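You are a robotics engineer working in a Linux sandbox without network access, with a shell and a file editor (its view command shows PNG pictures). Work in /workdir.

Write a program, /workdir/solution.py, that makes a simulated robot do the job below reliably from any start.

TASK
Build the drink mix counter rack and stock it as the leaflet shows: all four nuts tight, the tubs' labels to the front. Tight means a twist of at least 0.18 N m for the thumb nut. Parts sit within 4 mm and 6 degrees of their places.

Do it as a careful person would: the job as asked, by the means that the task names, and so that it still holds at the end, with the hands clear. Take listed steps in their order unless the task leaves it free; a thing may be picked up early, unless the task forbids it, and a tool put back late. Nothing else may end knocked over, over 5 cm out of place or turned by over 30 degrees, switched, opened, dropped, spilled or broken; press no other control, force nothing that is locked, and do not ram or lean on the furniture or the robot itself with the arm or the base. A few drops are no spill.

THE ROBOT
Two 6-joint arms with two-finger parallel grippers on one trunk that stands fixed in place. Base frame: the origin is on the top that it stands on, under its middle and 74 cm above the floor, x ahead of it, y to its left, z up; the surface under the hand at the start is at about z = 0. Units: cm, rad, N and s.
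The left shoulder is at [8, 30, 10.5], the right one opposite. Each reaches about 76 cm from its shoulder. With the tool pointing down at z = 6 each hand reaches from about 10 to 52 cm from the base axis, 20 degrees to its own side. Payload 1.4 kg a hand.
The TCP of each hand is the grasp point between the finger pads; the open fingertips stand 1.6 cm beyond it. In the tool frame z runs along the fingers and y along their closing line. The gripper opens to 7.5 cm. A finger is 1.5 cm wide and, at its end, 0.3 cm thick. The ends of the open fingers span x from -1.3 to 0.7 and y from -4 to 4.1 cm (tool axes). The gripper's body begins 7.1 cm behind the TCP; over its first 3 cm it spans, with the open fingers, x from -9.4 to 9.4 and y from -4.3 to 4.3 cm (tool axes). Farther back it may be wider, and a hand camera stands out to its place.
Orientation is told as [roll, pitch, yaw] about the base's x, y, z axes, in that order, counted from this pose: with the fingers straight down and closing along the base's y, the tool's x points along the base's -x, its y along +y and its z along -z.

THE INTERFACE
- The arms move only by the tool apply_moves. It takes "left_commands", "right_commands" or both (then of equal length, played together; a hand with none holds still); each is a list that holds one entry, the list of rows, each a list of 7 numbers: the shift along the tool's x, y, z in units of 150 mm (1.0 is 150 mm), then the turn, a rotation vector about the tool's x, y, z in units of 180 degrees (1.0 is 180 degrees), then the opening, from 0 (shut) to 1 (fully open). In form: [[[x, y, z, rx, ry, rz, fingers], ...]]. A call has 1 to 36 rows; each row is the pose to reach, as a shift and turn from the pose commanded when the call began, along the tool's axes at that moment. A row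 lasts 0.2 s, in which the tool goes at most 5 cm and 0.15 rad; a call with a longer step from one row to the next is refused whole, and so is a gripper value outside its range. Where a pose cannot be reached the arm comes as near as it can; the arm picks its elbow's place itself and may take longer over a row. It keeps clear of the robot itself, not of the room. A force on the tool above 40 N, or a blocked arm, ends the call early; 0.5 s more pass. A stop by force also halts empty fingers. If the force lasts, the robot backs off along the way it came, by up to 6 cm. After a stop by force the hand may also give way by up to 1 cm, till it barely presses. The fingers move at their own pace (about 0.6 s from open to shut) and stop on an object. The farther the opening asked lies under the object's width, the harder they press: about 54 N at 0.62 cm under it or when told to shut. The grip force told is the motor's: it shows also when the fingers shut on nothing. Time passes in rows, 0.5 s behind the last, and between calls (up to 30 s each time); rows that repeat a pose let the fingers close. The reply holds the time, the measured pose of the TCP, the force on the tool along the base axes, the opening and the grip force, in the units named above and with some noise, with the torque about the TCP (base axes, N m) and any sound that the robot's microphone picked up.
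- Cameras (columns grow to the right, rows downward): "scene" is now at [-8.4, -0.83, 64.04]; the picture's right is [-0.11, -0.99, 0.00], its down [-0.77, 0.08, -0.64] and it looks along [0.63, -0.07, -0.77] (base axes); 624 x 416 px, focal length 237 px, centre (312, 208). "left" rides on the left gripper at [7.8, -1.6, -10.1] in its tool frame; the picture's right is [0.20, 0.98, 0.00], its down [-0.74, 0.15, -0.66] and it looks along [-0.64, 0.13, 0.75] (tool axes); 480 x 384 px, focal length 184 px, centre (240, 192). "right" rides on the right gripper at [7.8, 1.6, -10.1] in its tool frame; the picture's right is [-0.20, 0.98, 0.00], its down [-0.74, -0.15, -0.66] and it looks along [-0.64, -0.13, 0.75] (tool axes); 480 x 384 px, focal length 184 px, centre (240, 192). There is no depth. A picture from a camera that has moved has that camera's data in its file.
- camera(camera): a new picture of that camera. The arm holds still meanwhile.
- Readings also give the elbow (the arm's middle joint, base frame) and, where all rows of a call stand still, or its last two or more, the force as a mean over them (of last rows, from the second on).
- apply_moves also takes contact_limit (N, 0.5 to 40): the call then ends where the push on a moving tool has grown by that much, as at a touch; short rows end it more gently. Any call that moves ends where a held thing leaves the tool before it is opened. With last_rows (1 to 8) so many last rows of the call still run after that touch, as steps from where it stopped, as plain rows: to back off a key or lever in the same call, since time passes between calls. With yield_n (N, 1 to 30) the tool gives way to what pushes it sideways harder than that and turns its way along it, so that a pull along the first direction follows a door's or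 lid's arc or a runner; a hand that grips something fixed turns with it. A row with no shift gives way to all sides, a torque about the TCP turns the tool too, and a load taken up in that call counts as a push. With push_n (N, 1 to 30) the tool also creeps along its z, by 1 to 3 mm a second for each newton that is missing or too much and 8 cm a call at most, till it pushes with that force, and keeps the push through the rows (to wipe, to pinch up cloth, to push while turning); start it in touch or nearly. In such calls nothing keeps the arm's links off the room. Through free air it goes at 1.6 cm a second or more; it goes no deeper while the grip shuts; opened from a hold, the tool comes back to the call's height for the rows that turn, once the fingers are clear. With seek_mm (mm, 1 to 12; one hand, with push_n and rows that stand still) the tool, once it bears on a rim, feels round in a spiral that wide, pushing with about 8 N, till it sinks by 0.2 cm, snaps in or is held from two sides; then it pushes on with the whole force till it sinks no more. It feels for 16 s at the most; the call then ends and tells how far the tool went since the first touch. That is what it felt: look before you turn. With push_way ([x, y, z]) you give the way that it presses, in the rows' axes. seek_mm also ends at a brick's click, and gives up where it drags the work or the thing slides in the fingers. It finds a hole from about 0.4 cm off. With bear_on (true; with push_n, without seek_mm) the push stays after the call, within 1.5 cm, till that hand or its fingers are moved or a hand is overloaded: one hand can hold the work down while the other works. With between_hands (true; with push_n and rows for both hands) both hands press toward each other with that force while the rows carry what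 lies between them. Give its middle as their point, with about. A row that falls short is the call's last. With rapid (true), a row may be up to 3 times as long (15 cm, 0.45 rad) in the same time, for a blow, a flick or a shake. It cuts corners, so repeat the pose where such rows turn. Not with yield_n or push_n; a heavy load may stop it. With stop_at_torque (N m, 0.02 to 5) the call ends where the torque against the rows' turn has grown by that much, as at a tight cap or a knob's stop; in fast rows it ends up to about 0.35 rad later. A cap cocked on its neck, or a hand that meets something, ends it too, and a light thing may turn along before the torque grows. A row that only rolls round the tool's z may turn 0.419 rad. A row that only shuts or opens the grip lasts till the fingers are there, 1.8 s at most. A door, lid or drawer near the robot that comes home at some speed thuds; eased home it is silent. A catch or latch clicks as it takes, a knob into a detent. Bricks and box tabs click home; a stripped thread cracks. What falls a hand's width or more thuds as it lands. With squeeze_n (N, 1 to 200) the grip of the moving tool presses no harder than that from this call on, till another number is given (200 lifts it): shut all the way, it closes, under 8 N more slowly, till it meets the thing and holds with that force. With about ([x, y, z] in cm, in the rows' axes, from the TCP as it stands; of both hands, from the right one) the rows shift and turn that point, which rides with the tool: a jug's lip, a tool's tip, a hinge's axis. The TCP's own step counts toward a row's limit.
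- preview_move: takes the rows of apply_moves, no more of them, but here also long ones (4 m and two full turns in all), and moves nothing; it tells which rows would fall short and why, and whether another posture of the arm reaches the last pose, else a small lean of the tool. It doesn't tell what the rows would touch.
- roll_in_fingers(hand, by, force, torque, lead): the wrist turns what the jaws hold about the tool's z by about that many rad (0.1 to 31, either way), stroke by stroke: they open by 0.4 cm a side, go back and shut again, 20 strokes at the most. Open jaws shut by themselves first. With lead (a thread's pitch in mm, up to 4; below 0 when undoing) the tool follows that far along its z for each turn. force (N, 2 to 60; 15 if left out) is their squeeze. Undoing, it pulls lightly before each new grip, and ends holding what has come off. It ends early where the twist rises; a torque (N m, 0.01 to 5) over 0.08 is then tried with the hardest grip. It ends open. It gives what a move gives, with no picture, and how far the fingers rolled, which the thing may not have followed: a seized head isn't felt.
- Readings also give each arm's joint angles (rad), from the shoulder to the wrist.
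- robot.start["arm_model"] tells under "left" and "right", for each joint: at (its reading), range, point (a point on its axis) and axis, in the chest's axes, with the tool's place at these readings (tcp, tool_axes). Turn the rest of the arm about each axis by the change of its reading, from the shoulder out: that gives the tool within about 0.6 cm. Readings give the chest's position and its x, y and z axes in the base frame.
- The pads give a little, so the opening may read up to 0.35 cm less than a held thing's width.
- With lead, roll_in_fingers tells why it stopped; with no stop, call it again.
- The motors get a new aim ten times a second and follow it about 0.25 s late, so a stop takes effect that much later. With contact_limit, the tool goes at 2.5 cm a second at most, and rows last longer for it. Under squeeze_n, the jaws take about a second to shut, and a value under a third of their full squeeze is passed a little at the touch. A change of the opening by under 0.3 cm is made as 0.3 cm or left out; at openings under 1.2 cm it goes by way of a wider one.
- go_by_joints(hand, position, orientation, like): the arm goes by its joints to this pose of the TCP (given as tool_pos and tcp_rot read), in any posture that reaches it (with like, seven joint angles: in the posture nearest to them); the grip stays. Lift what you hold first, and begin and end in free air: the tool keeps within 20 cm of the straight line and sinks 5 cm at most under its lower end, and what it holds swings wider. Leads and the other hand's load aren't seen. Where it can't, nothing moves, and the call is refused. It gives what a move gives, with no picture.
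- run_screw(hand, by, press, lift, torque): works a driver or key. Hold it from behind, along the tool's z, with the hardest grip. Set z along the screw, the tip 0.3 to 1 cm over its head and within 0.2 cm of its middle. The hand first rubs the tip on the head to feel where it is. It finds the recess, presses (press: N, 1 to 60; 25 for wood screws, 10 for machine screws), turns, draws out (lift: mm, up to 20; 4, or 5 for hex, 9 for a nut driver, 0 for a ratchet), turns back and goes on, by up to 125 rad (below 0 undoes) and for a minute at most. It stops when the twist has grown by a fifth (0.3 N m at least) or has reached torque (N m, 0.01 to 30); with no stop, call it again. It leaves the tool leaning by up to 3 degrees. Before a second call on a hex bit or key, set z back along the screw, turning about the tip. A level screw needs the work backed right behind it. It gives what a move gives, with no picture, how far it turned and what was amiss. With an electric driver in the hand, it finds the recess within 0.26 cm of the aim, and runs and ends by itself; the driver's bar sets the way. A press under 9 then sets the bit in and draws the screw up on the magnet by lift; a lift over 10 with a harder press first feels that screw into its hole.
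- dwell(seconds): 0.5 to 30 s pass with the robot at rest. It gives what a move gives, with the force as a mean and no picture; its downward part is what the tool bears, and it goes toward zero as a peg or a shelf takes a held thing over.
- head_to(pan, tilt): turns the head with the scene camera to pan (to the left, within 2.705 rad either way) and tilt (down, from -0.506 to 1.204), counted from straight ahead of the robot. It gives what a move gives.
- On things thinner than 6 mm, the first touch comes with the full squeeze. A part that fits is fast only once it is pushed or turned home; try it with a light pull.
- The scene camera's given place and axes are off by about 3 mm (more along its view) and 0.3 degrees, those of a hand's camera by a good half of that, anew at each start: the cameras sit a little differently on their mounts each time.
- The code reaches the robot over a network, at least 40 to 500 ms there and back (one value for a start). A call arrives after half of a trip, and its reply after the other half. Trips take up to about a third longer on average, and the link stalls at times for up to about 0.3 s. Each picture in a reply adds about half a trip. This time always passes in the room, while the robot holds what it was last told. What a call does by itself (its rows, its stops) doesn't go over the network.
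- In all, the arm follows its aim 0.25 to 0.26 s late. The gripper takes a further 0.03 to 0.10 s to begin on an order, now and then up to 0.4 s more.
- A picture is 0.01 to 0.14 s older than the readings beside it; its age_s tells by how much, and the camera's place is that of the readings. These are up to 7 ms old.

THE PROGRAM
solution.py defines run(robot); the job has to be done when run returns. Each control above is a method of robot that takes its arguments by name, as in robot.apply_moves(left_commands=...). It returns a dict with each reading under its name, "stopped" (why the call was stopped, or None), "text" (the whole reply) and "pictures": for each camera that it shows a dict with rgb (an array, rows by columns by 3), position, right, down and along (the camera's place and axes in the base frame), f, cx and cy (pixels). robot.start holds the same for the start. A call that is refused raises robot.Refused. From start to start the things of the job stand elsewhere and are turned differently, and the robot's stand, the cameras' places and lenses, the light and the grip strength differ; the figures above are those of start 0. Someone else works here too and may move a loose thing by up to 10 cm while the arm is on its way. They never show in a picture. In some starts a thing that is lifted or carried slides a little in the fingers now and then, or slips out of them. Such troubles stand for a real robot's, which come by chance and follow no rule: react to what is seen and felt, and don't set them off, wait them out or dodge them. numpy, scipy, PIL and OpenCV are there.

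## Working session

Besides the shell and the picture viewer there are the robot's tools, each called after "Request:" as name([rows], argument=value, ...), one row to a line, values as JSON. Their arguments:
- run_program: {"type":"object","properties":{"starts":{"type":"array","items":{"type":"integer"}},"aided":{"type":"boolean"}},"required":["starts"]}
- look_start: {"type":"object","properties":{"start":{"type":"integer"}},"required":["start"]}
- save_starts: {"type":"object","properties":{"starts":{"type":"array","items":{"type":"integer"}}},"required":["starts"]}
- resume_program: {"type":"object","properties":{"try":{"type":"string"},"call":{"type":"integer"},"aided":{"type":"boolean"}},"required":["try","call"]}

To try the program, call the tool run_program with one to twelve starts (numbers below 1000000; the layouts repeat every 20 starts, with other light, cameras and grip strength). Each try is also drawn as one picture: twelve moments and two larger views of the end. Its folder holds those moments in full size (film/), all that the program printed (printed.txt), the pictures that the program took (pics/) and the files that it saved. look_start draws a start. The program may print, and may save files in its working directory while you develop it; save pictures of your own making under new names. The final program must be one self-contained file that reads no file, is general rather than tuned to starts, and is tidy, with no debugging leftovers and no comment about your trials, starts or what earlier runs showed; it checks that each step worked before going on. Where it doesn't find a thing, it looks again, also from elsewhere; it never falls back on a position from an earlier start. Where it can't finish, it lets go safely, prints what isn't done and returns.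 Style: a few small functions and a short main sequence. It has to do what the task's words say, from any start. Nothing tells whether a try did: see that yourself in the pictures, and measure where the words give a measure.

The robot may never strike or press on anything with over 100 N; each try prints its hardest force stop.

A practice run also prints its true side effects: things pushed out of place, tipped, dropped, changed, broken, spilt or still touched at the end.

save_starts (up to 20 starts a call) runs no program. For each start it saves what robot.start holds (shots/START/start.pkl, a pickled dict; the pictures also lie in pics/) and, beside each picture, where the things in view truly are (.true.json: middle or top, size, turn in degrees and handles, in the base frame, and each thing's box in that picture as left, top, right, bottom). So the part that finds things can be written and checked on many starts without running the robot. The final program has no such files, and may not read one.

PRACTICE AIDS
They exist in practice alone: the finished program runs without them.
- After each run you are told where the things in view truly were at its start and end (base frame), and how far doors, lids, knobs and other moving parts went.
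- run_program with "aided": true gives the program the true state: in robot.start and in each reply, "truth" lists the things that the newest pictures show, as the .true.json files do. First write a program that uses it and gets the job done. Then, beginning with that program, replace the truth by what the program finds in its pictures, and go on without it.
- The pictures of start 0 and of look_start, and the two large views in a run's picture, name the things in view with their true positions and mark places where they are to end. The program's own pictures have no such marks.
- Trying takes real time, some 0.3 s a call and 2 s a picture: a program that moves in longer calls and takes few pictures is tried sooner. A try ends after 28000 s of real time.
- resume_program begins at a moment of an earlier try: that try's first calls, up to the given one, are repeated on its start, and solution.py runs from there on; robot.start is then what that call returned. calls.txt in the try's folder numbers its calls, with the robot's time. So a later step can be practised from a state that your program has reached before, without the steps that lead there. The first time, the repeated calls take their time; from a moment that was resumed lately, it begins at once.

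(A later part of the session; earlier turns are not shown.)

```bash
cd /workdir && cat src/f_handle.py
```

```text
# ---------------------------------------------------------------- looking

def viewpoints(world, arm, point, distance, margin, count):
    """Free motor angles from which the hand's camera has that point in the open half of its picture, and its places."""
    T = np.array([pointing((0, 0, 0), arm.bearing(point) + yaw, pitch, roll) for yaw, pitch, roll
                  in RANDOM.uniform((-80, -5, -20), (80, 85, 20), (count, 3)) * DEG])
    rays = arm.lens.rays(RANDOM.uniform((170, 70), (310, 140), (count, 2)))
    rays *= distance * RANDOM.uniform(0.85, 1.2, (count, 1)) / norm(rays, axis=1, keepdims=True)
    T[:, :3, 3] = point - (T[:, :3, :3] @ carry(arm.true_mount(), rays)[..., None])[..., 0]
    Q, room = arm.solve(T)
    good = room > 0.08
    if good.any():
        good[good] = world.clearance(arm, Q[good], cap=margin) >= margin
    return Q[good], (T[good] @ arm.true_mount())[:, :3, 3]


def go_and_see(world, arm, points, distance=20, margin=2.5, facing=(0, 0, 0)):
    """Takes the hand's camera, if it can, to where these points show, best from the side that `facing` points to."""
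    middle, other = points.mean(0), world.other(arm)
    for farther, share, count, laziness in ((1, 1, 500, 0.04), (1.4, 1, 800, 0.2), (1.2, 0.6, 2000, 0.04),
                                            (1.9, 0.6, 2000, 0.5)):
        Q, eyes = (part[:60] for part in viewpoints(world, arm, middle, distance * farther, margin * share, count))
        if len(Q):
            balls = other.balls(other.q, other.gap)[0]
            merit = np.array([1 - hidden(eye, points, world.solids(), balls).mean() for eye in eyes])
            merit += np.minimum(arm.room(Q), 0.3) / 2 - laziness * norm(Q - arm.q, axis=1)
            merit += 0.5 * (eyes - middle) @ facing / norm(eyes - middle, axis=1)
            if world.go(arm, Q[np.argsort(-merit)[:3]], min(margin, 4)):
                return
    log("TROUBLE no viewpoint")


def top_of(thing):
    return carry(thing.pose(), thing.shape.points[:: 1 + len(thing.shape.points) // 40] + [0, 0, 0.1])


def shows(world, arm, wanted):
    """Takes a picture; true if the part is in it. Loose parts that fit it badly are sought near their places."""
    view = world.view(arm)
    seen = world.study(view, [wanted])
    for thing in [t for t in world.things if t.parent is None and not t.lost]:
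        sighting = seen.get(thing)
        quality, plain = (sighting.quality, sighting.plain() and sighting.count > 35) if sighting else (0, False)
        absent = wanted.rides_on(thing) and not any(t in seen and seen[t].fits for t in (thing, wanted))
        if absent or plain and quality < (0.75 if thing.kind == "shelf" else 0.4):
            anyhow = not upright(thing.pose()) or thing.place()[2] > 0.3
            if search(world, view, thing, 13, max(FITS, quality + 0.12), anyhow) and wanted.rides_on(thing):
                seen = world.study(view, [wanted])
    return wanted in seen and seen[wanted].fits


def nearer_arm(world, place):
    return min(world.arms, key=lambda arm: norm(arm.pivots[0, :2] - place[:2]))


def search_near(world, place, things, within=np.inf, anyhow=False, distance=30):
    """Searches for these parts with a hand's camera over that place. Returns those not found."""
    arm = world.work_with(nearer_arm(world, place))
    go_and_see(world, arm, place * [1, 1, 0] + ring(distance / 5, 1.5), distance)
    view = world.view(arm)
    world.study(view)
    return [thing for thing in things if not search(world, view, thing, within, anyhow=anyhow)]


def sweep(world, things, anyhow=False):
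    """Searches the whole table for these parts with the hands' cameras. Returns those not found."""
    for place in grid((16, 42), (20, 38, 0, -20, -40), [0]):
        if things and world.right_end < place[1] < world.left_end:
            things = search_near(world, place, things, anyhow=anyhow)
    return things


def vacant_slots(world, thing):
    """Where a frame or the sign can stand, as (parent, pose in it): in the holder, then in the rack."""
    in_rack = {"frame": [channel(1), channel(-1)], "sign": [shift(0, CHANNEL_Y + SLOT_Y, PLATE + SLOT_BOTTOM - NOTCH)]}
    slots = [(world.the("holder"), local) for kind, local in IN_HOLDER if kind == thing.kind]
    slots += [(world.the("base"), local) for local in in_rack.get(thing.kind, [])]
    return [(parent, local) for parent, local in slots if not world.at(thing.kind, parent.pose() @ local)]


def stands_in_slot(world, thing):
    """Looks whether a lost frame or sign stands in a slot near its last place, even askew."""
    last = thing.pose()
    for parent, local in vacant_slots(world, thing):
        if norm(carry(parent.pose(), local[:3, 3]) - last[:3, 3]) < 8:
            thing.put(parent, local, ASKEW[thing.kind])
            thing.missing = False
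            arm = world.work_with(nearer_arm(world, thing.place()))
            go_and_see(world, arm, top_of(thing), 24, 4, thing.pose()[:3, int(thing.kind == "sign")] * -0.5)
            if shows(world, arm, thing):
                return True
            thing.put(None, last, TUMBLED)
            thing.missing = True
    return False


def find_again(world, thing):
    """Looks for a part that is not where it was: near by, then from the head, then everywhere."""
    thing = thing.parent if thing.parent is world.the("holder") else thing
    thing.attach(None)
    thing.missing, thing.placed, anyhow = True, False, thing.kind not in ("base", "holder")
    if not stands_in_slot(world, thing) and search_near(world, thing.place(), [thing], 16, anyhow):
        world.park(nearer_arm(world, thing.place()))
        if survey(world, [thing], anyhow) and sweep(world, [thing], anyhow):
            raise Trouble(f"a {thing} is not to be found")
    if thing.shape.round:
        search_near(world, thing.place(), [thing], 3.5, anyhow, 17)


def look_at(world, thing, facing=(-0.9, 0, 0.5)):
    """Looks at a loose part from near by, and searches for it if it is not there."""
    arm = world.work_with(nearer_arm(world, thing.place()))
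    go_and_see(world, arm, top_of(thing), 17 + thing.shape.radius / 2, 3, np.array(facing))
    if not shows(world, arm, thing):
        find_again(world, thing)


def calibrate(world, arm):
    """Looks at the parts from several sides, till the arm's model agrees with the pictures."""
    world.work_with(arm)
    targets = sorted((t for t in world.things if not t.parent and not t.lost),
                     key=lambda t: norm(t.place()[:2] - arm.pivots[0, :2]))
    base, good = world.the("base"), 0
    for k, target in enumerate([base, base, *targets[:8:2], base, *targets[1:8:2], base]):
        distance, margin = (36, 7) if good < 1 else (27, 5) if good < 3 else (20, 3)
        go_and_see(world, arm, top_of(target), distance, margin, np.array([0, arm.sign * (-1) ** k * 0.6, 0]))
        view = world.view(arm)
        seen = world.study(view)
        good += sum(s.count for s in seen.values() if s.fits) > 150
        if base in seen and seen[base].fits and Colours(world, view).front_shows(base) < -0.15:
            base.put(None, base.pose() @ turn(z=np.pi), ON_TABLE)
            world.study(view)
        if good >= 7:
            return
    if good < 4:
        raise Trouble(f"the {arm.side} hand's camera does not make out the parts")


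# ---------------------------------------------------------------- taking and setting down

class Grip(NamedTuple):
    """A part's least and greatest width between the fingers, their opening round it, and their squeeze."""
    least: float
    most: float
    opening: float
    squeeze: float = 200


GRIPS = {"base": Grip(2.14, 2.14, 3.9), "frame": Grip(1.2, 1.8, 2.8), "shelf": Grip(5.6, 5.6, 7.1),
         "sign": Grip(0.4, 0.4, 2.4), "nut": Grip(2.54, 2.54, 3.75), "tub": Grip(4.26, 4.26, 5.45, 25)}
BACK, ABOVE, RELEASE = 6.0, 2.5, 0.7
IN_HAND = spread((0.2, 0.08, 0.2), (1.2, 3, 1.2))
HAND_CORNERS = np.array([(0, 0, TIP, 1), (-10, 0, -6.3, 1), (9, 0, -10, 1), (0, 0, -30, 1)])
ALL_ROUND = np.arange(0, 360, 15)
AWKWARD, REGRASP = 3.2, 1.0


def touching(point, depth, *degrees):
    """A tool pose with this yaw, pitch and roll, whose fingertips reach that far past the point."""
    return pointing(point, *np.radians(degrees)) @ shift(z=depth - TIP)


def unzip(pairs):
    return tuple(map(np.array, zip(*pairs)))


@functools.cache
def grasps(kind):
    """Tool poses in the part's frame, each with a cost. The steep ones are for parts that have fallen over."""
    pairs = itertools.product
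    if kind == "base":
        return [(touching((x, y, 2.05), 0.7, yaw, pitch), pitch / 60)
                for x, y, yaw, pitch in pairs((-SPAN, SPAN), (-6.5, 0, 7), (-90, 90), (0, 15, 30))]
    if kind == "frame":
        return ([(touching((0, 0.2, 8.6), 1.6, 90, pitch), abs(pitch - 30) / 60) for pitch in range(10, 55, 5)]
                + [(touching((0, 0.22, 5.6), 0.1, yaw, pitch), 2)
                   for yaw, pitch in pairs((0, 180), (-90, -70, -55, -50, 62, 68, 75, 90))])
    if kind == "shelf":
        return [(touching((side * x, 0, 1.1), 0.8, 90 + side * 90, pitch), pitch / 60 + (x < 3) * (2 - x / 4))
                for side, x, pitch in pairs((-1, 1), (3, 0, -4), range(0, 40, 5)) if x > 0 or pitch < 20]
    if kind == "sign":
        return [(touching((side * x, 0, 6.2), 1.2, 90 + side * 90, pitch), abs(x - 2) / 15 + pitch / 100)
                for side, x, pitch in pairs((-1, 1), range(-4, 9, 2), range(20, 55, 5)) if x > 0 or pitch < 40]
    if kind == "nut":
        return ([(touching((0, 0, 1.1), 0.75 if abs(pitch) < 125 else 0.05, yaw, pitch), min(1.5, abs(pitch) / 40))
                 for yaw, pitch in pairs(ALL_ROUND, range(-170, 181, 10))]
                + [(touching((0, 0, 1.1), 0.55, *angles), 1.8) for angles in pairs(ALL_ROUND, (-30, -20), (-10, 10))])
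    return [(touching((0, 0, 5.4), 1.2, yaw, pitch), abs(pitch) / 100 + (not 0 <= pitch <= 50))
            for yaw, pitch in pairs(ALL_ROUND, range(-60, 71, 10))]


def tool_efforts(world, arm, thing, tools, opening):
    """What it costs the arm to go to these tool poses, and to lift or draw back from them: 0 to 2, or inf."""
    costs, chosen = np.full(len(tools), np.inf), np.flatnonzero(arm.solve(tools)[1] > 0.01)
    if len(chosen):
        tools = tools[chosen]
        Q, room = arm.solve(np.stack([tools, shift(z=ABOVE) @ tools, tools @ shift(z=-ABOVE)], 1))
        clear = world.clearance(arm, Q, opening, [thing], bare=True, cap=1.0)
        room, clear = room.reshape(-1, 3).min(1), clear.reshape(-1, 3).min(1)
        costs[chosen] = np.where((room > 0.01) & (clear > 0), 2 - np.minimum(room / 0.25, 1) - clear, np.inf)
    return costs


def efforts(world, arm, thing, poses, holds, taking=True):
    """For each pose of the part and each hold, the arm's cost of taking or leaving it there."""
    poses, holds, grip = np.array(poses), np.array(holds), GRIPS[thing.kind]
    heights = np.einsum("ni,mij->nmj", poses[:, 2], holds)
    n, m = np.nonzero((abs(heights[..., 1]) < 0.25) & ((heights @ HAND_CORNERS.T).min(2) > 0))
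    tools, costs = poses[n] @ holds[m], np.full(heights.shape[:2], np.inf)
    if len(tools):
        keys = np.round(tools.reshape(-1, 16) @ np.sqrt(np.arange(16) + np.pi), 7)
        _, distinct, which = np.unique(keys, return_index=True, return_inverse=True)
        opening = grip.opening if taking else grip.most + RELEASE
        costs[n, m] = np.concatenate([tool_efforts(world, arm, thing, tools[some], opening)
                                      for some in np.array_split(distinct, len(distinct) // 500 + 1)])[which]
    return costs


def taking_costs(world, thing, poses):
    """For each pose of the part, the least cost of taking it."""
    holds, costs = unzip(grasps(thing.kind))
    return np.min([costs + efforts(world, arm, thing, poses, holds) for arm in world.arms], axis=(0, 2))


class Plan(NamedTuple):
    cost: float
    thing: Thing
    arm: Arm = None
    grasp: np.ndarray = None
    goal: np.ndarray = None


def cheapest(plans):
    return min(plans, key=lambda plan: plan.cost)


def best_plan(world, thing, goals):
    """The cheapest plan for moving the part to one of the goals, which are (pose, cost). After troubles it varies."""
    plans, held = [Plan(np.inf, thing)], isinstance(thing.parent, Arm)
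    holds, costs = unzip([(inv(thing.mean), 0)] if held else grasps(thing.kind))
    costs = costs + RANDOM.exponential(0.3 * world.troubles, len(costs))
    for arm in [] if not goals else [thing.parent] if held else world.arms:
        taking = costs if held else costs + efforts(world, arm, thing, [thing.pose()], holds)[0]
        usable, (poses, goal_costs) = np.isfinite(taking), unzip(goals)
        if usable.any():
            totals = taking[usable] + efforts(world, arm, thing, poses, holds[usable], False) + goal_costs[:, None]
            goal, k = np.unravel_index(totals.argmin(), totals.shape)
            plans.append(Plan(totals[goal, k], thing, arm, holds[usable][k], poses[goal]))
    return cheapest(plans)


def lying_poses(thing):
    """The ways in which the part may be laid down at the origin: as usual, or if it has fallen over, anyhow."""
    T = thing.pose()
    spin = np.arctan2(-T[2, 0], -T[2, 1]) if thing.shape.round and abs(T[2, 2]) < 0.95 else 0
    return [turn(z=yaw * DEG) @ resting(thing.shape, rest) @ turn(z=spin) for yaw in ALL_ROUND
            for rest in RESTS[thing.kind] if upright(rest) or not upright(T)]


def free_spots(world, thing, users, avoid=()):
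    """Poses on the table, with costs, at a few places within easy reach of each of these arms."""
    def costs_at(places, lyings):
        poses = np.array([shift(*place) for place in places])[:, None] @ lyings
        points = carry_each(poses.reshape(-1, 4, 4), thing.shape.points[::3])
        room = world.gaps(np.pad(points, ((0, 0), (0, 0), (0, 1))), [thing], 6.0)
        if len(avoid):
            room = np.minimum(room, KDTree(avoid[:, :2]).query(points[..., :2])[0].min(1) - 1)
        crowding = np.where(room > 0.9, (6 - room) * 0.4 + 2 * (room < 1.5), np.inf).reshape(len(places), -1)
        return poses, crowding + norm(places - thing.place(), axis=1)[:, None] / 60

    lyings, spots = np.array(lying_poses(thing)), []
    table = grid(np.arange(8, 44, 2.0), np.arange(world.right_end + 4, world.left_end - 4, 2.0), [0])
    for user in users if len(lyings) else ():
        places = table[abs(norm(table[:, :2] - user.pivots[0, :2], axis=1) - 30) < 10]
        costs = costs_at(places, lyings[:1] if thing.shape.round else lyings[:12])[1].min(1)
        for _ in range(6):
            best = places[[costs.argmin()]]
            spots += [spot for spot in zip(*(part[0] for part in costs_at(best, lyings))) if spot[1] < np.inf]
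            costs[norm(places - best, axis=1) < 7] += 10
    return spots


def stages(world, thing, goals):
    """Poses on the table, each with the cost of getting the part on from there to a goal, by further regrasps too."""
    spots = free_spots(world, thing, world.arms)
    if not spots:
        return []
    (poses, costs), (ends, end_costs), (holds, hold_costs) = map(unzip, (spots, goals, grasps(thing.kind)))
    there = np.array([efforts(world, arm, thing, poses, holds) for arm in world.arms])
    onward = np.array([(efforts(world, arm, thing, ends, holds, False) + end_costs[:, None]).min(0) for arm in world.arms])
    for _ in range(4):
        values = costs + REGRASP + (there + (onward + hold_costs)[:, None]).min((0, 2))
        onward = np.minimum(onward, (there + values[:, None]).min(1))
    return [stage for stage in zip(poses, values) if stage[1] < np.inf]


def reach(world, arm, *tools):
    """Goes to the first of these tool poses that is free and within reach."""
    Q, room = arm.solve(np.array(tools))
    if room.max() < 0:
        raise Trouble(f"the {arm.side} hand cannot reach there")
    merit = np.minimum(room, 0.02) * 200 + world.clearance(arm, Q, cap=0.5)
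    if not world.go(arm, [Q[k] for k in np.argsort(-merit, kind="stable") if room[k] >= 0]):
        raise Trouble(f"the {arm.side} arm finds no free way")


def holds_it(arm, thing):
    return GRIPS[thing.kind].least - 0.45 < arm.gap < GRIPS[thing.kind].most + 0.3


def close_in(world, arm, thing, grasp):
    """Grips the part, after looking whether it is still there."""
    arm.grip(GRIPS[thing.kind].opening)
    planned = thing.pose() @ grasp
    reach(world, arm, *[planned @ shift(z=-back) for back in (BACK, 4, ABOVE)])
    if thing.kind == "nut" and not thing.parent:
        search(world, world.view(arm), thing, 2, anyhow=True)
    if not shows(world, arm, thing):
        find_again(world, thing)
        raise Trouble(f"a {thing} was not at its place")
    if norm((thing.pose() @ grasp - planned)[:3] * [10, 10, 10, 1]) > 2.5:
        raise Trouble(f"a {thing} has been moved")
    arm.slide(thing.pose() @ grasp @ shift(z=-ABOVE))
    if not shows(world, arm, thing) or arm.miss(thing.pose() @ grasp @ shift(z=-ABOVE)) > 1.2:
        raise Trouble(f"a {thing} has been moved")
    arm.settle(thing.pose() @ grasp @ shift(z=-ABOVE), 0.3)
    arm.advance(thing.pose() @ grasp)
    if arm.miss(thing.pose() @ grasp) < 1.2:
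        arm.settle(thing.pose() @ grasp, 0.2)
    if arm.miss(thing.pose() @ grasp) > 0.6:
        raise Trouble(f"the fingers do not get round a {thing}")
    arm.grip(0, GRIPS[thing.kind].squeeze)
    if not holds_it(arm, thing):
        raise Trouble(f"the fingers missed a {thing}")


def take(world, plan):
    cost, thing, arm, grasp, _ = plan
    if cost == np.inf:
        raise Trouble(f"neither hand can take a {thing} to its place")
    if thing.parent is not world.work_with(arm):
        close_in(world, arm, thing, grasp)
        thing.clasp(arm, grasp, IN_HAND)
        thing.placed, thing.clues = False, thing.clues * 0.5
        arm.slide(shift(z=ABOVE) @ arm.pose(), 0.7)
    check_load(world, arm, thing)


def let_go(world, arm, thing, parent, play):
    """Leaves the part with its new parent, and draws the hand back."""
    arm.grip(max(GRIPS[thing.kind].least, arm.gap) + RELEASE)
    thing.attach(parent)
    thing.play = play
    back_off(world, arm)


def back_off(world, arm):
    """Draws the empty hand back by the freest of a few straight ways."""
    here = arm.pose()
    ends = [end for way in (4.5, 3, 1.5) for end in (here @ shift(z=-way), shift(z=way) @ here,
                                                     arm.lifted(here @ shift(z=-way / 2), way / 2, 0.035 * way))]
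    Q, room = arm.solve([between(here, end, part) for end in ends for part in (0.3, 0.6, 1)], arm.q)
    merits = np.minimum(world.clearance(arm, Q), [0.2, 0.5, 1] * len(ends)) + 100 * np.minimum(room, 0)
    arm.slide(ends[np.argmax(merits.reshape(-1, 3).sum(1) - 0.02 * np.arange(len(ends)))], 0.8)


def check_load(world, arm, thing):
    """Feels whether the part is still in the fingers and looks how it lies there. Tells if it showed."""
    if not holds_it(arm, thing):
        raise Trouble(f"a {thing} slipped out of the fingers")
    other = world.other(arm)
    thing.loosen(thing.play * 0.3)
    return any([shows(world, eye, thing) for eye in ([arm] if other.is_parked() else [other, arm])])


def carry_over(world, arm, thing, goal, height):
    """Carries the held part to a little over that height above the goal, which is a function giving its pose."""
    reach(world, arm, *[shift(z=height + more) @ goal() @ inv(thing.mean) for more in (2.5, 1.2, 0.3)])
    check_load(world, arm, thing)


def move_on_table(world, plan):
    _, thing, arm, _, goal = plan
    take(world, plan)
    carry_over(world, arm, thing, lambda: goal, 0.5)
    arm.slide(shift(z=0.8) @ goal @ inv(thing.mean))
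    arm.advance(shift(z=-0.1) @ goal @ inv(thing.mean))
    let_go(world, arm, thing, None, ON_TABLE)
    if upright(goal):
        thing.loosen(spread(0.1, 1))
        thing.pin(planar(*thing.place()[:2], yaw_of(thing.pose())), spread((99, 99, 0.03), (0.1, 0.1, 999)))
    if not upright(goal) or not shows(world, arm, thing):
        find_again(world, thing)


def make_room(world, thing):
    """For a part that no hand can get at: dares to go nearer to the neighbours' things, and after that sets aside
    the loose part next to it."""
    y, points = thing.place()[1], carry(thing.pose(), thing.shape.points)
    world.fence(min(world.right_end, y - 8), max(world.left_end, y + 6))
    others = [t for t in world.things if t is not thing and not t.parent and t.kind in ("nut", "tub", "shelf")]
    for other in sorted(others, key=lambda t: cdist([t.place()], points).min())[:3 * (world.troubles > 0)]:
        around = np.concatenate([points + offset for offset in ring(7, 0)])
        plan = best_plan(world, other, free_spots(world, other, world.arms, around))
        if plan.cost < np.inf and cdist([other.place()], points).min() < 14:
            return move_on_table(world, plan)


def pick(world, things, goals):
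    """Takes one of these parts so that it can be set at one of the goals. If need be it is first laid down
    elsewhere or otherwise turned."""
    things = [t for t in things if isinstance(t.parent, Arm) or norm(t.place() - goals[0][0][:3, 3]) < 3.5] or things
    plan = cheapest(best_plan(world, thing, goals) for thing in things)
    for _ in range(5):
        if plan.cost < AWKWARD:
            break
        staging = cheapest(best_plan(world, thing, stages(world, thing, goals)) for thing in things)
        log("   plan", round(plan.cost, 2), "staging", round(staging.cost, 2), staging.arm and (staging.arm.side, staging.goal[:3, 3], round(lean_of(staging.goal) / DEG)))
        if staging.cost >= plan.cost:
            break
        move_on_table(world, staging)
        things = [staging.thing]
        plan = best_plan(world, staging.thing, goals)
    log("   plan", round(plan.cost, 2), plan.arm and (plan.arm.side, round(lean_of(plan.grasp @ DOWN) / DEG)))
    if plan.cost == np.inf and not isinstance(plan.thing.parent, Arm):
        make_room(world, plan.thing)
    take(world, plan)
    return plan
```

```bash
cd /workdir && cat src/g_steps.py src/h_build.py
```

```text
# ---------------------------------------------------------------- the steps

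def swing_aside(world):
    """Takes the arms out of the head's view, high over whatever stands on the table."""
    for arm in world.arms:
        if not arm.is_parked():
            arm.slide(arm.ahead(arm.bearing(arm.pose()[:3, 3]), 24, 22, 32 * DEG), 3)
            arm.travel(arm.solve([arm.ahead(arm.sign * 80 * DEG, 24, 24, 36 * DEG), arm.parked()])[0], 3.8)


def look_around(world):
    """Finds the parts, and calibrates both arms by them."""
    for arm in world.arms:
        world.park(arm)
    missing, base = survey(world, [t for t in world.things if t.missing]), world.the("base")
    if base.lost or world.the("holder").lost:
        raise Trouble("the base or the frames are not to be found")
    colours = Colours(world, world.view(world.head))
    if colours.front_shows(base) < 0:
        base.put(None, base.pose() @ turn(z=np.pi), ON_TABLE)
    find_bounds(world, colours)
    for arm in world.arms:
        calibrate(world, arm)
    if missing and sweep(world, missing):
        raise Trouble("not all parts are to be found")
    for thing in sorted(world.things, key=lambda t: t.place()[1])[::-1]:
        if not thing.parent and not thing.confirmed:
            look_at(world, thing)
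    world.surveyed = True


def stud_top(side, level):
    """In the base's frame."""
    y, z = STEPS[level]
    return np.array([side * SPAN, CHANNEL_Y + y, PLATE + z + STUD])


BASE_LEVERS = np.array([1, 1, 14])


def base_gaps(world, ways, without):
    """How near the base comes to anything at these (x, y, yaw)."""
    points = SHAPES["base"].middles[SHAPES["base"].middles[:, 2] < 1.2][::2]
    balls = np.array([carry(planar(*way), points) for way in ways])
    return world.gaps(np.pad(balls, ((0, 0), (0, 0), (0, 1))), without)


def turning_room(world, sites, side, level):
    """For each site of the rack, through how many degrees a hand could turn the nut on that stud."""
    yaws = np.arange(-170, -5, 10) if level == "lower" else np.arange(-155, -20, 10)
    tools = np.array([touching(stud_top(side, level), 0, yaw, 0) for yaw in yaws])
    counts = []
    for arm in world.arms:
        Q, room = arm.solve(sites[:, None] @ tools)
        good = room > 0.04
        if good.any():
            good[good] = world.clearance(arm, Q[good], 3.4, world.things, bare=True, cap=1.0) > 0.35
        counts.append(good.reshape(len(sites), -1).sum(1))
    return 10 * np.max(counts, axis=0)


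RACK_FILLING = Shape([[(-12.5, 12.5), (y - 2.8, y + 2.8), (PLATE, PLATE + z + 2)] for y, z in STEPS.values()]
                     + [[(-12.5, 12.5), (SLOT_Y, SLOT_Y + 0.5), (SLOT_BOTTOM, SLOT_BOTTOM + SIGN_HEIGHT)]], spacing=20)


@contextlib.contextmanager
def as_if_built(world, site):
    """Lets the planning take it that the built rack has this pose."""
    parts = world.all("base") + world.all("frame")
    before = [(part.parent, part.mean) for part in parts]
    for part, local in zip(parts, [np.eye(4), *map(channel, (-1, 1))]):
        part.parent, part.mean = None, site @ local
    world.fixtures["rack"] = RACK_FILLING, site
    yield
    del world.fixtures["rack"]
    for part, known in zip(parts, before):
        part.parent, part.mean = known


def choose_site(world):
    """Where the rack faces the robot, stands free, and has each stud, channel and slot within a hand's reach."""
    def leaves_sign_handy(k):
        with as_if_built(world, poses[k]):
            goals = [(poses[k] @ planar(0, SLOT_Y, angle, POST_TOP + 1.5), 0) for angle in (0, np.pi)]
            return best_plan(world, world.the("sign"), goals).cost < 3

    sites = grid(np.arange(15, 27, 1.0), np.arange(-9, 10, 1.5), np.array([-100, -90, -80]) * DEG)
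    fixed = base_gaps(world, sites, [t for t in world.things if t.kind in ("base", "nut", "shelf")])
    sites, fixed = sites[fixed > 1], fixed[fixed > 1]
    if not len(sites):
        raise Trouble("there is no room to build the rack")
    poses = planar_each(*sites.T)
    turning = np.min([turning_room(world, shift(x=worse) @ poses, side, level)
                      for side in (-1, 1) for level, worse in zip(STEPS, (-0.8, 0.3))], axis=0)
    holds = [touching((side * SPAN, 0, 13), 1.4, 90, pitch) for side in (-1, 1) for pitch in (30, 40)]
    reach = world.left.solve(poses[:, None] @ holds)[1].reshape(-1, 2, 2).max(2).min(1) / DEG
    spared = sum(base_gaps(world, sites, [t for t in world.things if t is not shelf]) > 3 for shelf in world.all("shelf"))
    merit = (np.minimum(turning / 8, 7.5) - 10 * (turning < 40) + np.minimum(reach, 6) - 10 * (reach < 1.5)
             + np.minimum(fixed, 3) + 2.5 * spared - 0.1 * abs(sites[:, 0] - 21) - 6 * abs(sites[:, 2] + np.pi / 2))
    best = np.argsort(-merit)[:(merit > merit.max() - 8).sum()]
    k = next(filter(leaves_sign_handy, best), best[0])
    log("   plan site", sites[k] / [1, 1, DEG], turning[k], reach[k].round(), fixed[k].round(1), list(best).index(k), leaves_sign_handy(k))
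    return sites[k]


def base_way(world, base, site, detour=False):
    """Poses along a free way for sliding the base, with a random detour if asked. Nuts, and if need be shelves and
    tubs, are to be cleared off it."""
    start = np.r_[base.place()[:2], site[2] + wrap(yaw_of(base.pose()) - site[2])]
    nodes = between_rows(start, site, RANDOM.random(1000)) + RANDOM.normal(size=(1000, 3)) * [4, 5, 0.25]
    for kinds in (["nut"], ["nut", "shelf"], ["nut", "shelf", "tub"]):
        gaps = functools.partial(base_gaps, world, without=[t for t in world.things if t.kind in kinds or t is base])
        if gaps([site])[0] > 0.8:
            stops = [start, *nodes[gaps(nodes) > 1.5][:int(detour)], site]
            legs = [WayFinder(a, b, BASE_LEVERS, gaps, 1.8).find(lambda: nodes) for a, b in itertools.pairwise(stops)]
            if all(leg is not None for leg in legs):
                return np.array([planar(*way) for leg in legs for a, b in itertools.pairwise(leg)
                                 for way in np.linspace(a, b, int(norm((b - a) * BASE_LEVERS)) + 2)[1:]])
    raise Trouble("there is no free way for the base")


def clear_way(world, base, way):
    """Sets aside what lies in the base's way, and what the rack would shut in. Nuts go to the arm that needs them."""
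    swept = np.concatenate([carry(T, base.shape.points) for T in [*way[::2], way[-1]]])
    around = carry(way[-1], grid(range(-15, 16), range(-30, 13), [0]))
    kept_free = {"shelf": swept, "tub": swept, "nut": np.r_[swept, around]}

    def in_way(thing):
        distances = KDTree(kept_free[thing.kind][:, :2]).query(carry(thing.pose(), thing.shape.points)[:, :2])[0]
        return distances.min() < (1.4 if thing.kind == "nut" else 0.8)

    def handy(thing, poses):
        with as_if_built(world, way[-1]):
            return taking_costs(world, thing, poses) < {"nut": 1.5, "shelf": 2.2, "tub": 9}[thing.kind]

    for thing in sorted((t for t in world.things if t.kind in kept_free), key=lambda t: t.place()[1]):
        if in_way(thing) or not handy(thing, [thing.pose()])[0]:
            ready = sum(nearer_arm(world, t.place()) is world.right and not in_way(t) for t in world.all("nut"))
            for user in world.arms[::-1] if thing.kind != "nut" or ready < 2 else world.arms:
                spots = free_spots(world, thing, [user], kept_free[thing.kind])
                good = list(itertools.compress(spots, handy(thing, [pose for pose, _ in spots]))) if spots else []
                plan = best_plan(world, thing, good or spots * int(in_way(thing)))
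                if plan.cost < np.inf:
                    break
            if plan.cost < np.inf or in_way(thing):
                move_on_table(world, plan)


def sliding_grasps(world, arm, base, way):
    """For each grasp of a channel: its merit, the grasp, which of the way's poses it reaches, and the arm's balls."""
    gap, (holds, costs) = GRIPS["base"].most + RELEASE, unzip(grasps("base"))
    for grasp, cost in zip(holds, costs + efforts(world, arm, base, [base.pose()], holds)[0]):
        if cost < np.inf:
            Q, room = arm.solve(np.r_[[base.pose()], way] @ grasp)
            good = (room[1:] > 0.12) & (abs(np.diff(Q, axis=0)).max(1) < 0.4)
            good &= world.clearance(arm, Q[1:], gap, [base], bare=True) > 0.8
            yield -cost, grasp, good, arm.balls(Q[1:], gap)[:, ::2]


def plan_drag(world, base, way):
    """A grasp for each hand, one on either channel, and how many of the way's poses they reach together."""
    best = (-np.inf, 0, None)
    for left, right in itertools.product(*[list(sliding_grasps(world, arm, base, way)) for arm in world.arms]):
        (x, y), good = left[1][:2, 3] + right[1][:2, 3], left[2] & right[2]
        merit = left[0] + right[0] - abs(y) / 6
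        if abs(x) < 1 and merit + np.argmin(np.r_[good, False]) > best[0]:
            count = np.argmin(np.r_[good & (ball_gaps(left[3], right[3]) > 4), False])
            best = max(best, (merit + count, count, (left[1], right[1])), key=lambda option: option[0])
    return best[1:]


def pulling(tool, lag):
    """The command under which the soft arm keeps this tool pose while its tip is held back by that much."""
    at = shift(*tool[:3, 3])
    return shift(*lag) @ shift(z=0.2 * norm(lag)) @ at @ turn(*np.cross(lag, [0, 0, 1]) / 26) @ inv(at) @ tool


def drag(world, base, way):
    """Slides the heavy base with both hands, as far along the way as one grip allows."""
    count, holds = plan_drag(world, base, way)
    if count < min(3, len(way)):
        raise Trouble("the hands cannot slide the base on")
    world.park(world.right)
    for arm, grasp in zip(world.arms, holds):
        close_in(world, arm, base, grasp)
    holds, lags = inv(base.pose()) @ [arm.pose() for arm in world.arms], np.zeros((2, 3))
    for k, goal in enumerate([*way[1:count:2], *[way[count - 1]] * 4]):
        aims = {arm: arm.solve(pulling(goal @ hold, lag), arm.q)[0] for arm, hold, lag in zip(world.arms, holds, lags)}
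        stopped = move(aims)
        places = np.array([arm.pose()[:3, 3] for arm in world.arms])
        misses = ((goal @ holds)[:, :3, 3] - places) * [1, 1, 0]
        held = all(holds_it(arm, base) for arm in world.arms)
        if stopped or not held or abs(misses).max() > 6 or 2 * k >= count and abs(misses).max() < 0.3:
            break
        across = (places[0] - places[1]) / norm(places[0] - places[1])
        lags += misses
        lags -= np.outer([0.5, -0.5], across) * ((lags[0] - lags[1]) @ across)
        lags /= max(1, norm(lags, axis=1).max() / 7)
    now, then = places[0] - places[1], holds[0, :3, 3] - holds[1, :3, 3]
    reached = planar(*places.mean(0)[:2], np.arctan2(now[1], now[0]) - np.arctan2(then[1], then[0]))
    move({arm: [arm.q] for arm in world.arms})
    base.put(None, reached @ shift(*-holds[:, :2, 3].mean(0)), ON_TABLE * 1.5)
    for arm in world.arms:
        arm.grip(GRIPS["base"].most + RELEASE)
    for arm in world.arms:
        back_off(world, arm)
    if not shows(world, world.right, base):
        find_again(world, base)


def set_base(world):
    """Slides the base to where the rack can be built."""
    def rest_of(way):
        count = plan_drag(world, base, way)[0]
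        return norm(to_twist(inv(way[-1]) @ way[count - 1])[[0, 1, 5]] * BASE_LEVERS) if count > 2 else np.inf

    base = world.the("base")
    site = choose_site(world)
    for _ in range(10):
        if norm(base.place()[:2] - site[:2]) < 0.8 and abs(wrap(yaw_of(base.pose()) - site[2])) < 4 * DEG:
            base.placed = True
            return
        way = base_way(world, base, site)
        clear_way(world, base, way)
        if plan_drag(world, base, way)[0] < min(10, len(way)):
            way = min([way, *[base_way(world, base, site, True) for _ in range(12)]], key=rest_of)
            clear_way(world, base, way)
        drag(world, base, way)
    raise Trouble("the base does not get to its place")


# ---------------------------------------------------------------- fitting the parts

def offset(thing, goal):
    """How the part lies against the goal, as a twist in the goal's axes."""
    return to_twist(inv(goal) @ thing.pose())


def about(point, motion):
    return shift(*point) @ motion @ shift(*-np.array(point))


def watch(world, arm, points, facing):
    """Brings the other hand's camera to where it sees these points of the work."""
    go_and_see(world, world.other(arm), points, 19, 3, facing)


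def follow_load(world, arm, thing):
    """Makes sure that the held part shows, if need be to the other hand."""
    if not check_load(world, arm, thing):
        go_and_see(world, world.other(arm), top_of(thing), 20, 3)
        if not check_load(world, arm, thing):
            raise Trouble(f"a {thing} does not show in the fingers")


def enter(world, arm, thing, way, corner, depth, enough=0.3):
    """Lowers the held part till that corner of it is deep enough in its fit; way(height) gives its pose with the
    corner that high above the rim. Where it lands on the rim, it is lifted and aimed anew."""
    def tool(height):
        return way(height) @ inv(thing.mean)

    def miss():
        return carry(thing.pose(), corner) - carry(way(0), corner)

    for _ in range(8):
        arm.slide(tool(0.6))
        follow_load(world, arm, thing)
        arm.settle(tool(0.35), 0.1)
        log("   hover", miss(), offset(thing, way(0)) / spread(1, 1))
        arm.advance(tool(-depth))
        follow_load(world, arm, thing)
        log("   down ", miss(), offset(thing, way(0)) / spread(1, 1))
        if miss()[2] < -enough:
            return
        arm.advance(way(0.5) @ inv(way(0)) @ arm.pose())
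    raise Trouble(f"a {thing} does not go in")


def leave(world, arm, thing, seat, play, left_at=None):
    """Lets go of a part of the rack, and looks whether it stays in its seat."""
    base, other = world.the("base"), world.other(arm)
    let_go(world, arm, thing, base, play)
    thing.seat = inv(base.pose()) @ seat
    thing.put(base, thing.seat if left_at is None else inv(base.pose()) @ left_at, play * 2)
    seen = not other.is_parked() and shows(world, other, thing) or shows(world, arm, thing)
    log("   end  ", offset(thing, seat) / spread(1, 1), seen, label_doubt(thing))
    if not seen or thing.kind == "tub" and label_doubt(thing) > 4:
        inspect(world, thing)
        log("   end  ", offset(thing, seat) / spread(1, 1), seen, label_doubt(thing))
    thing.placed = sits(world, thing)
    if not thing.placed:
        raise Trouble(f"a {thing} does not sit right")


def sits(world, thing):
    miss = offset(thing, world.the("base").pose() @ thing.seat)
    aside, above = {"nut": (0.5, 0.7), "tub": (0.32, 0.3)}.get(thing.kind, (0.5, 0.3))
    return norm(miss[:2]) < aside and abs(miss[2]) < above and norm(miss[3:]) < 4 * DEG


def inspect(world, thing):
    """Looks at a part of the rack from the front, to make sure that it is there."""
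    for arm in sorted(world.arms, key=lambda arm: norm(arm.pivots[0, :2] - thing.place()[:2])):
        go_and_see(world, world.work_with(arm), top_of(thing), 18, 3, -world.the("base").pose()[:3, 1])
        if shows(world, arm, thing):
            return
    thing.missing, thing.placed = True, False
    raise Trouble(f"a {thing} is not at its place")


IN_CHANNEL = spread((0.08, 0.1, 0.03), (0.15, 0.6, 0.4))


def fit_frame(world, side):
    base, depth, corner = world.the("base"), CHANNEL_TOP - PLATE, (0, 8.5, 0)

    def goal(y=0.0, z=0.0, tilt=0.0):
        return base.pose() @ channel(side) @ shift(0, y, z) @ about(corner, turn(x=-tilt * DEG))

    _, frame, arm, _, _ = pick(world, world.loose("frame")[:1], [(goal(-0.8, 0.5, 4.5), 0)])
    carry_over(world, arm, frame, lambda: goal(-0.8, depth, 4.5), 0)
    watch(world, arm, carry(goal(), grid([0], (-8, -4, 0, 4, 8), (2, 5))), -side * base.pose()[:3, 0])
    enter(world, arm, frame, lambda height: goal(-0.8, depth + height, 4.5), corner, 1.0)
    for y, z, tilt in ((0.6, 0.7, 4.5), (0.5, 0.2, 0), (0, -0.6, 0)):
        arm.advance(goal(y, z, tilt) @ inv(frame.mean))
        check_load(world, arm, frame)
        log("   step ", offset(frame, goal()) / spread(1, 1))
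    leave(world, arm, frame, goal(), IN_CHANNEL)


def frame_at(world, side):
    """The frame that stands on this side of the base."""
    return max((t for t in world.all("frame") if t.placed), key=lambda t: side * t.mean[0, 3])


def stud(world, side, level):
    """The pose of a stud's foot."""
    return frame_at(world, side).pose() @ shift(0, *STEPS[level])


def across(left, right):
    """The level pose half way between two places, with its x toward the second."""
    return planar(*(left + right)[:2] / 2, np.arctan2(*(right - left)[1::-1]), (left + right)[2] / 2)


def slanting(side, first, second, inward=0.0):
    """A pose across the rack, raised by `first` over the frame on that side and by `second` over the other."""
    return shift(-side * inward, 0, (first + second) / 2) @ turn(y=side * (second - first) / (2 * SPAN))


def take_across(world, kind, home):
    """Takes a part that goes across the rack either way round. Returns the arm, the part, the rack's side on which
    the hand's camera will be, and the part's turn."""
    goals = [(home @ turn(z=angle), 0) for angle in (0, np.pi)]
    plan = pick(world, world.loose(kind), goals)
    flip = inv(home) @ plan.goal
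    return plan.arm, plan.thing, np.sign((flip @ plan.grasp)[0, 0]), flip


ON_STUDS = spread((0.08, 0.08, 0.03), (0.3, 0.15, 0.4))


def fit_shelf(world, level):
    def home():
        return across(*[stud(world, side, level)[:3, 3] for side in (-1, 1)])

    arm, shelf, side, flip = take_across(world, "shelf", home())

    def goal(first, second):
        return home() @ slanting(side, first, second) @ flip

    carry_over(world, arm, shelf, lambda: goal(STUD, STUD + 1.2), 0)
    watch(world, arm, carry(home(), grid(-side * np.array([4, 8, 10.7, 12.5]), (-2.8, 0, 2.8), [STUD + 1])), -home()[:3, 1])
    holes = carry(flip, [(side * SPAN, 0, 0), (-side * SPAN, 0, 0)])
    for frame in world.all("frame"):
        frame.play = spread((0.08, 0.1, 0.03), (0.15, 1.5, 0.4))
    enter(world, arm, shelf, lambda height: goal(STUD + height, STUD + height + 1.2), holes[0], 0.8)
    enter(world, arm, shelf, lambda height: goal(STUD - 0.9, STUD + height), holes[1], 0.9)
    arm.advance(goal(-0.4, -0.4) @ inv(shelf.mean))
    check_load(world, arm, shelf)
    log("   in   ", offset(shelf, goal(0, 0)) / spread(1, 1))
    leave(world, arm, shelf, goal(0, 0), ON_STUDS)


IN_SLOTS = spread((0.12, 0.06, 0.04), (0.8, 0.15, 0.2))


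def fit_sign(world):
    def home():
        return across(*[carry(frame_at(world, side).pose(), (0, SLOT_Y, SLOT_BOTTOM - NOTCH)) for side in (-1, 1)])

    depth = POST_TOP - SLOT_BOTTOM
    arm, sign, side, flip = take_across(world, "sign", home() @ shift(z=depth))

    def goal(first, second, inward=0.0):
        return home() @ about((0, 0, NOTCH), slanting(side, first, second, inward)) @ flip

    carry_over(world, arm, sign, lambda: goal(depth, depth + 2.6, 0.6), 0)
    watch(world, arm, carry(home(), grid(-side * np.array([4, 8, 10.7, 12.5]), [0], (3, 5, 8))),
          -home()[:3, 1] - side * home()[:3, 0])
    ears = carry(flip, [(side * SPAN, 0, NOTCH), (-side * SPAN, 0, NOTCH)])
    enter(world, arm, sign, lambda height: goal(depth + height, depth + height + 2.6, 0.6), ears[0], 0.9)
    arm.advance(goal(1.6, depth + 1.7, -0.35) @ inv(sign.mean))
    enter(world, arm, sign, lambda height: goal(1.6, depth + height, -0.35), ears[1], 1.0)
    for waypoint in ((1.6, 1.7, 0.5), (0.1, 1.7, 0.5), (0, 1.7, -0.5), (-0.4, -0.5, -0.3)):
        arm.advance(goal(*waypoint) @ inv(sign.mean))
        check_load(world, arm, sign)
        log("   step ", offset(sign, goal(*waypoint)) / spread(1, 1))
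    leave(world, arm, sign, goal(0, 0), IN_SLOTS)
```

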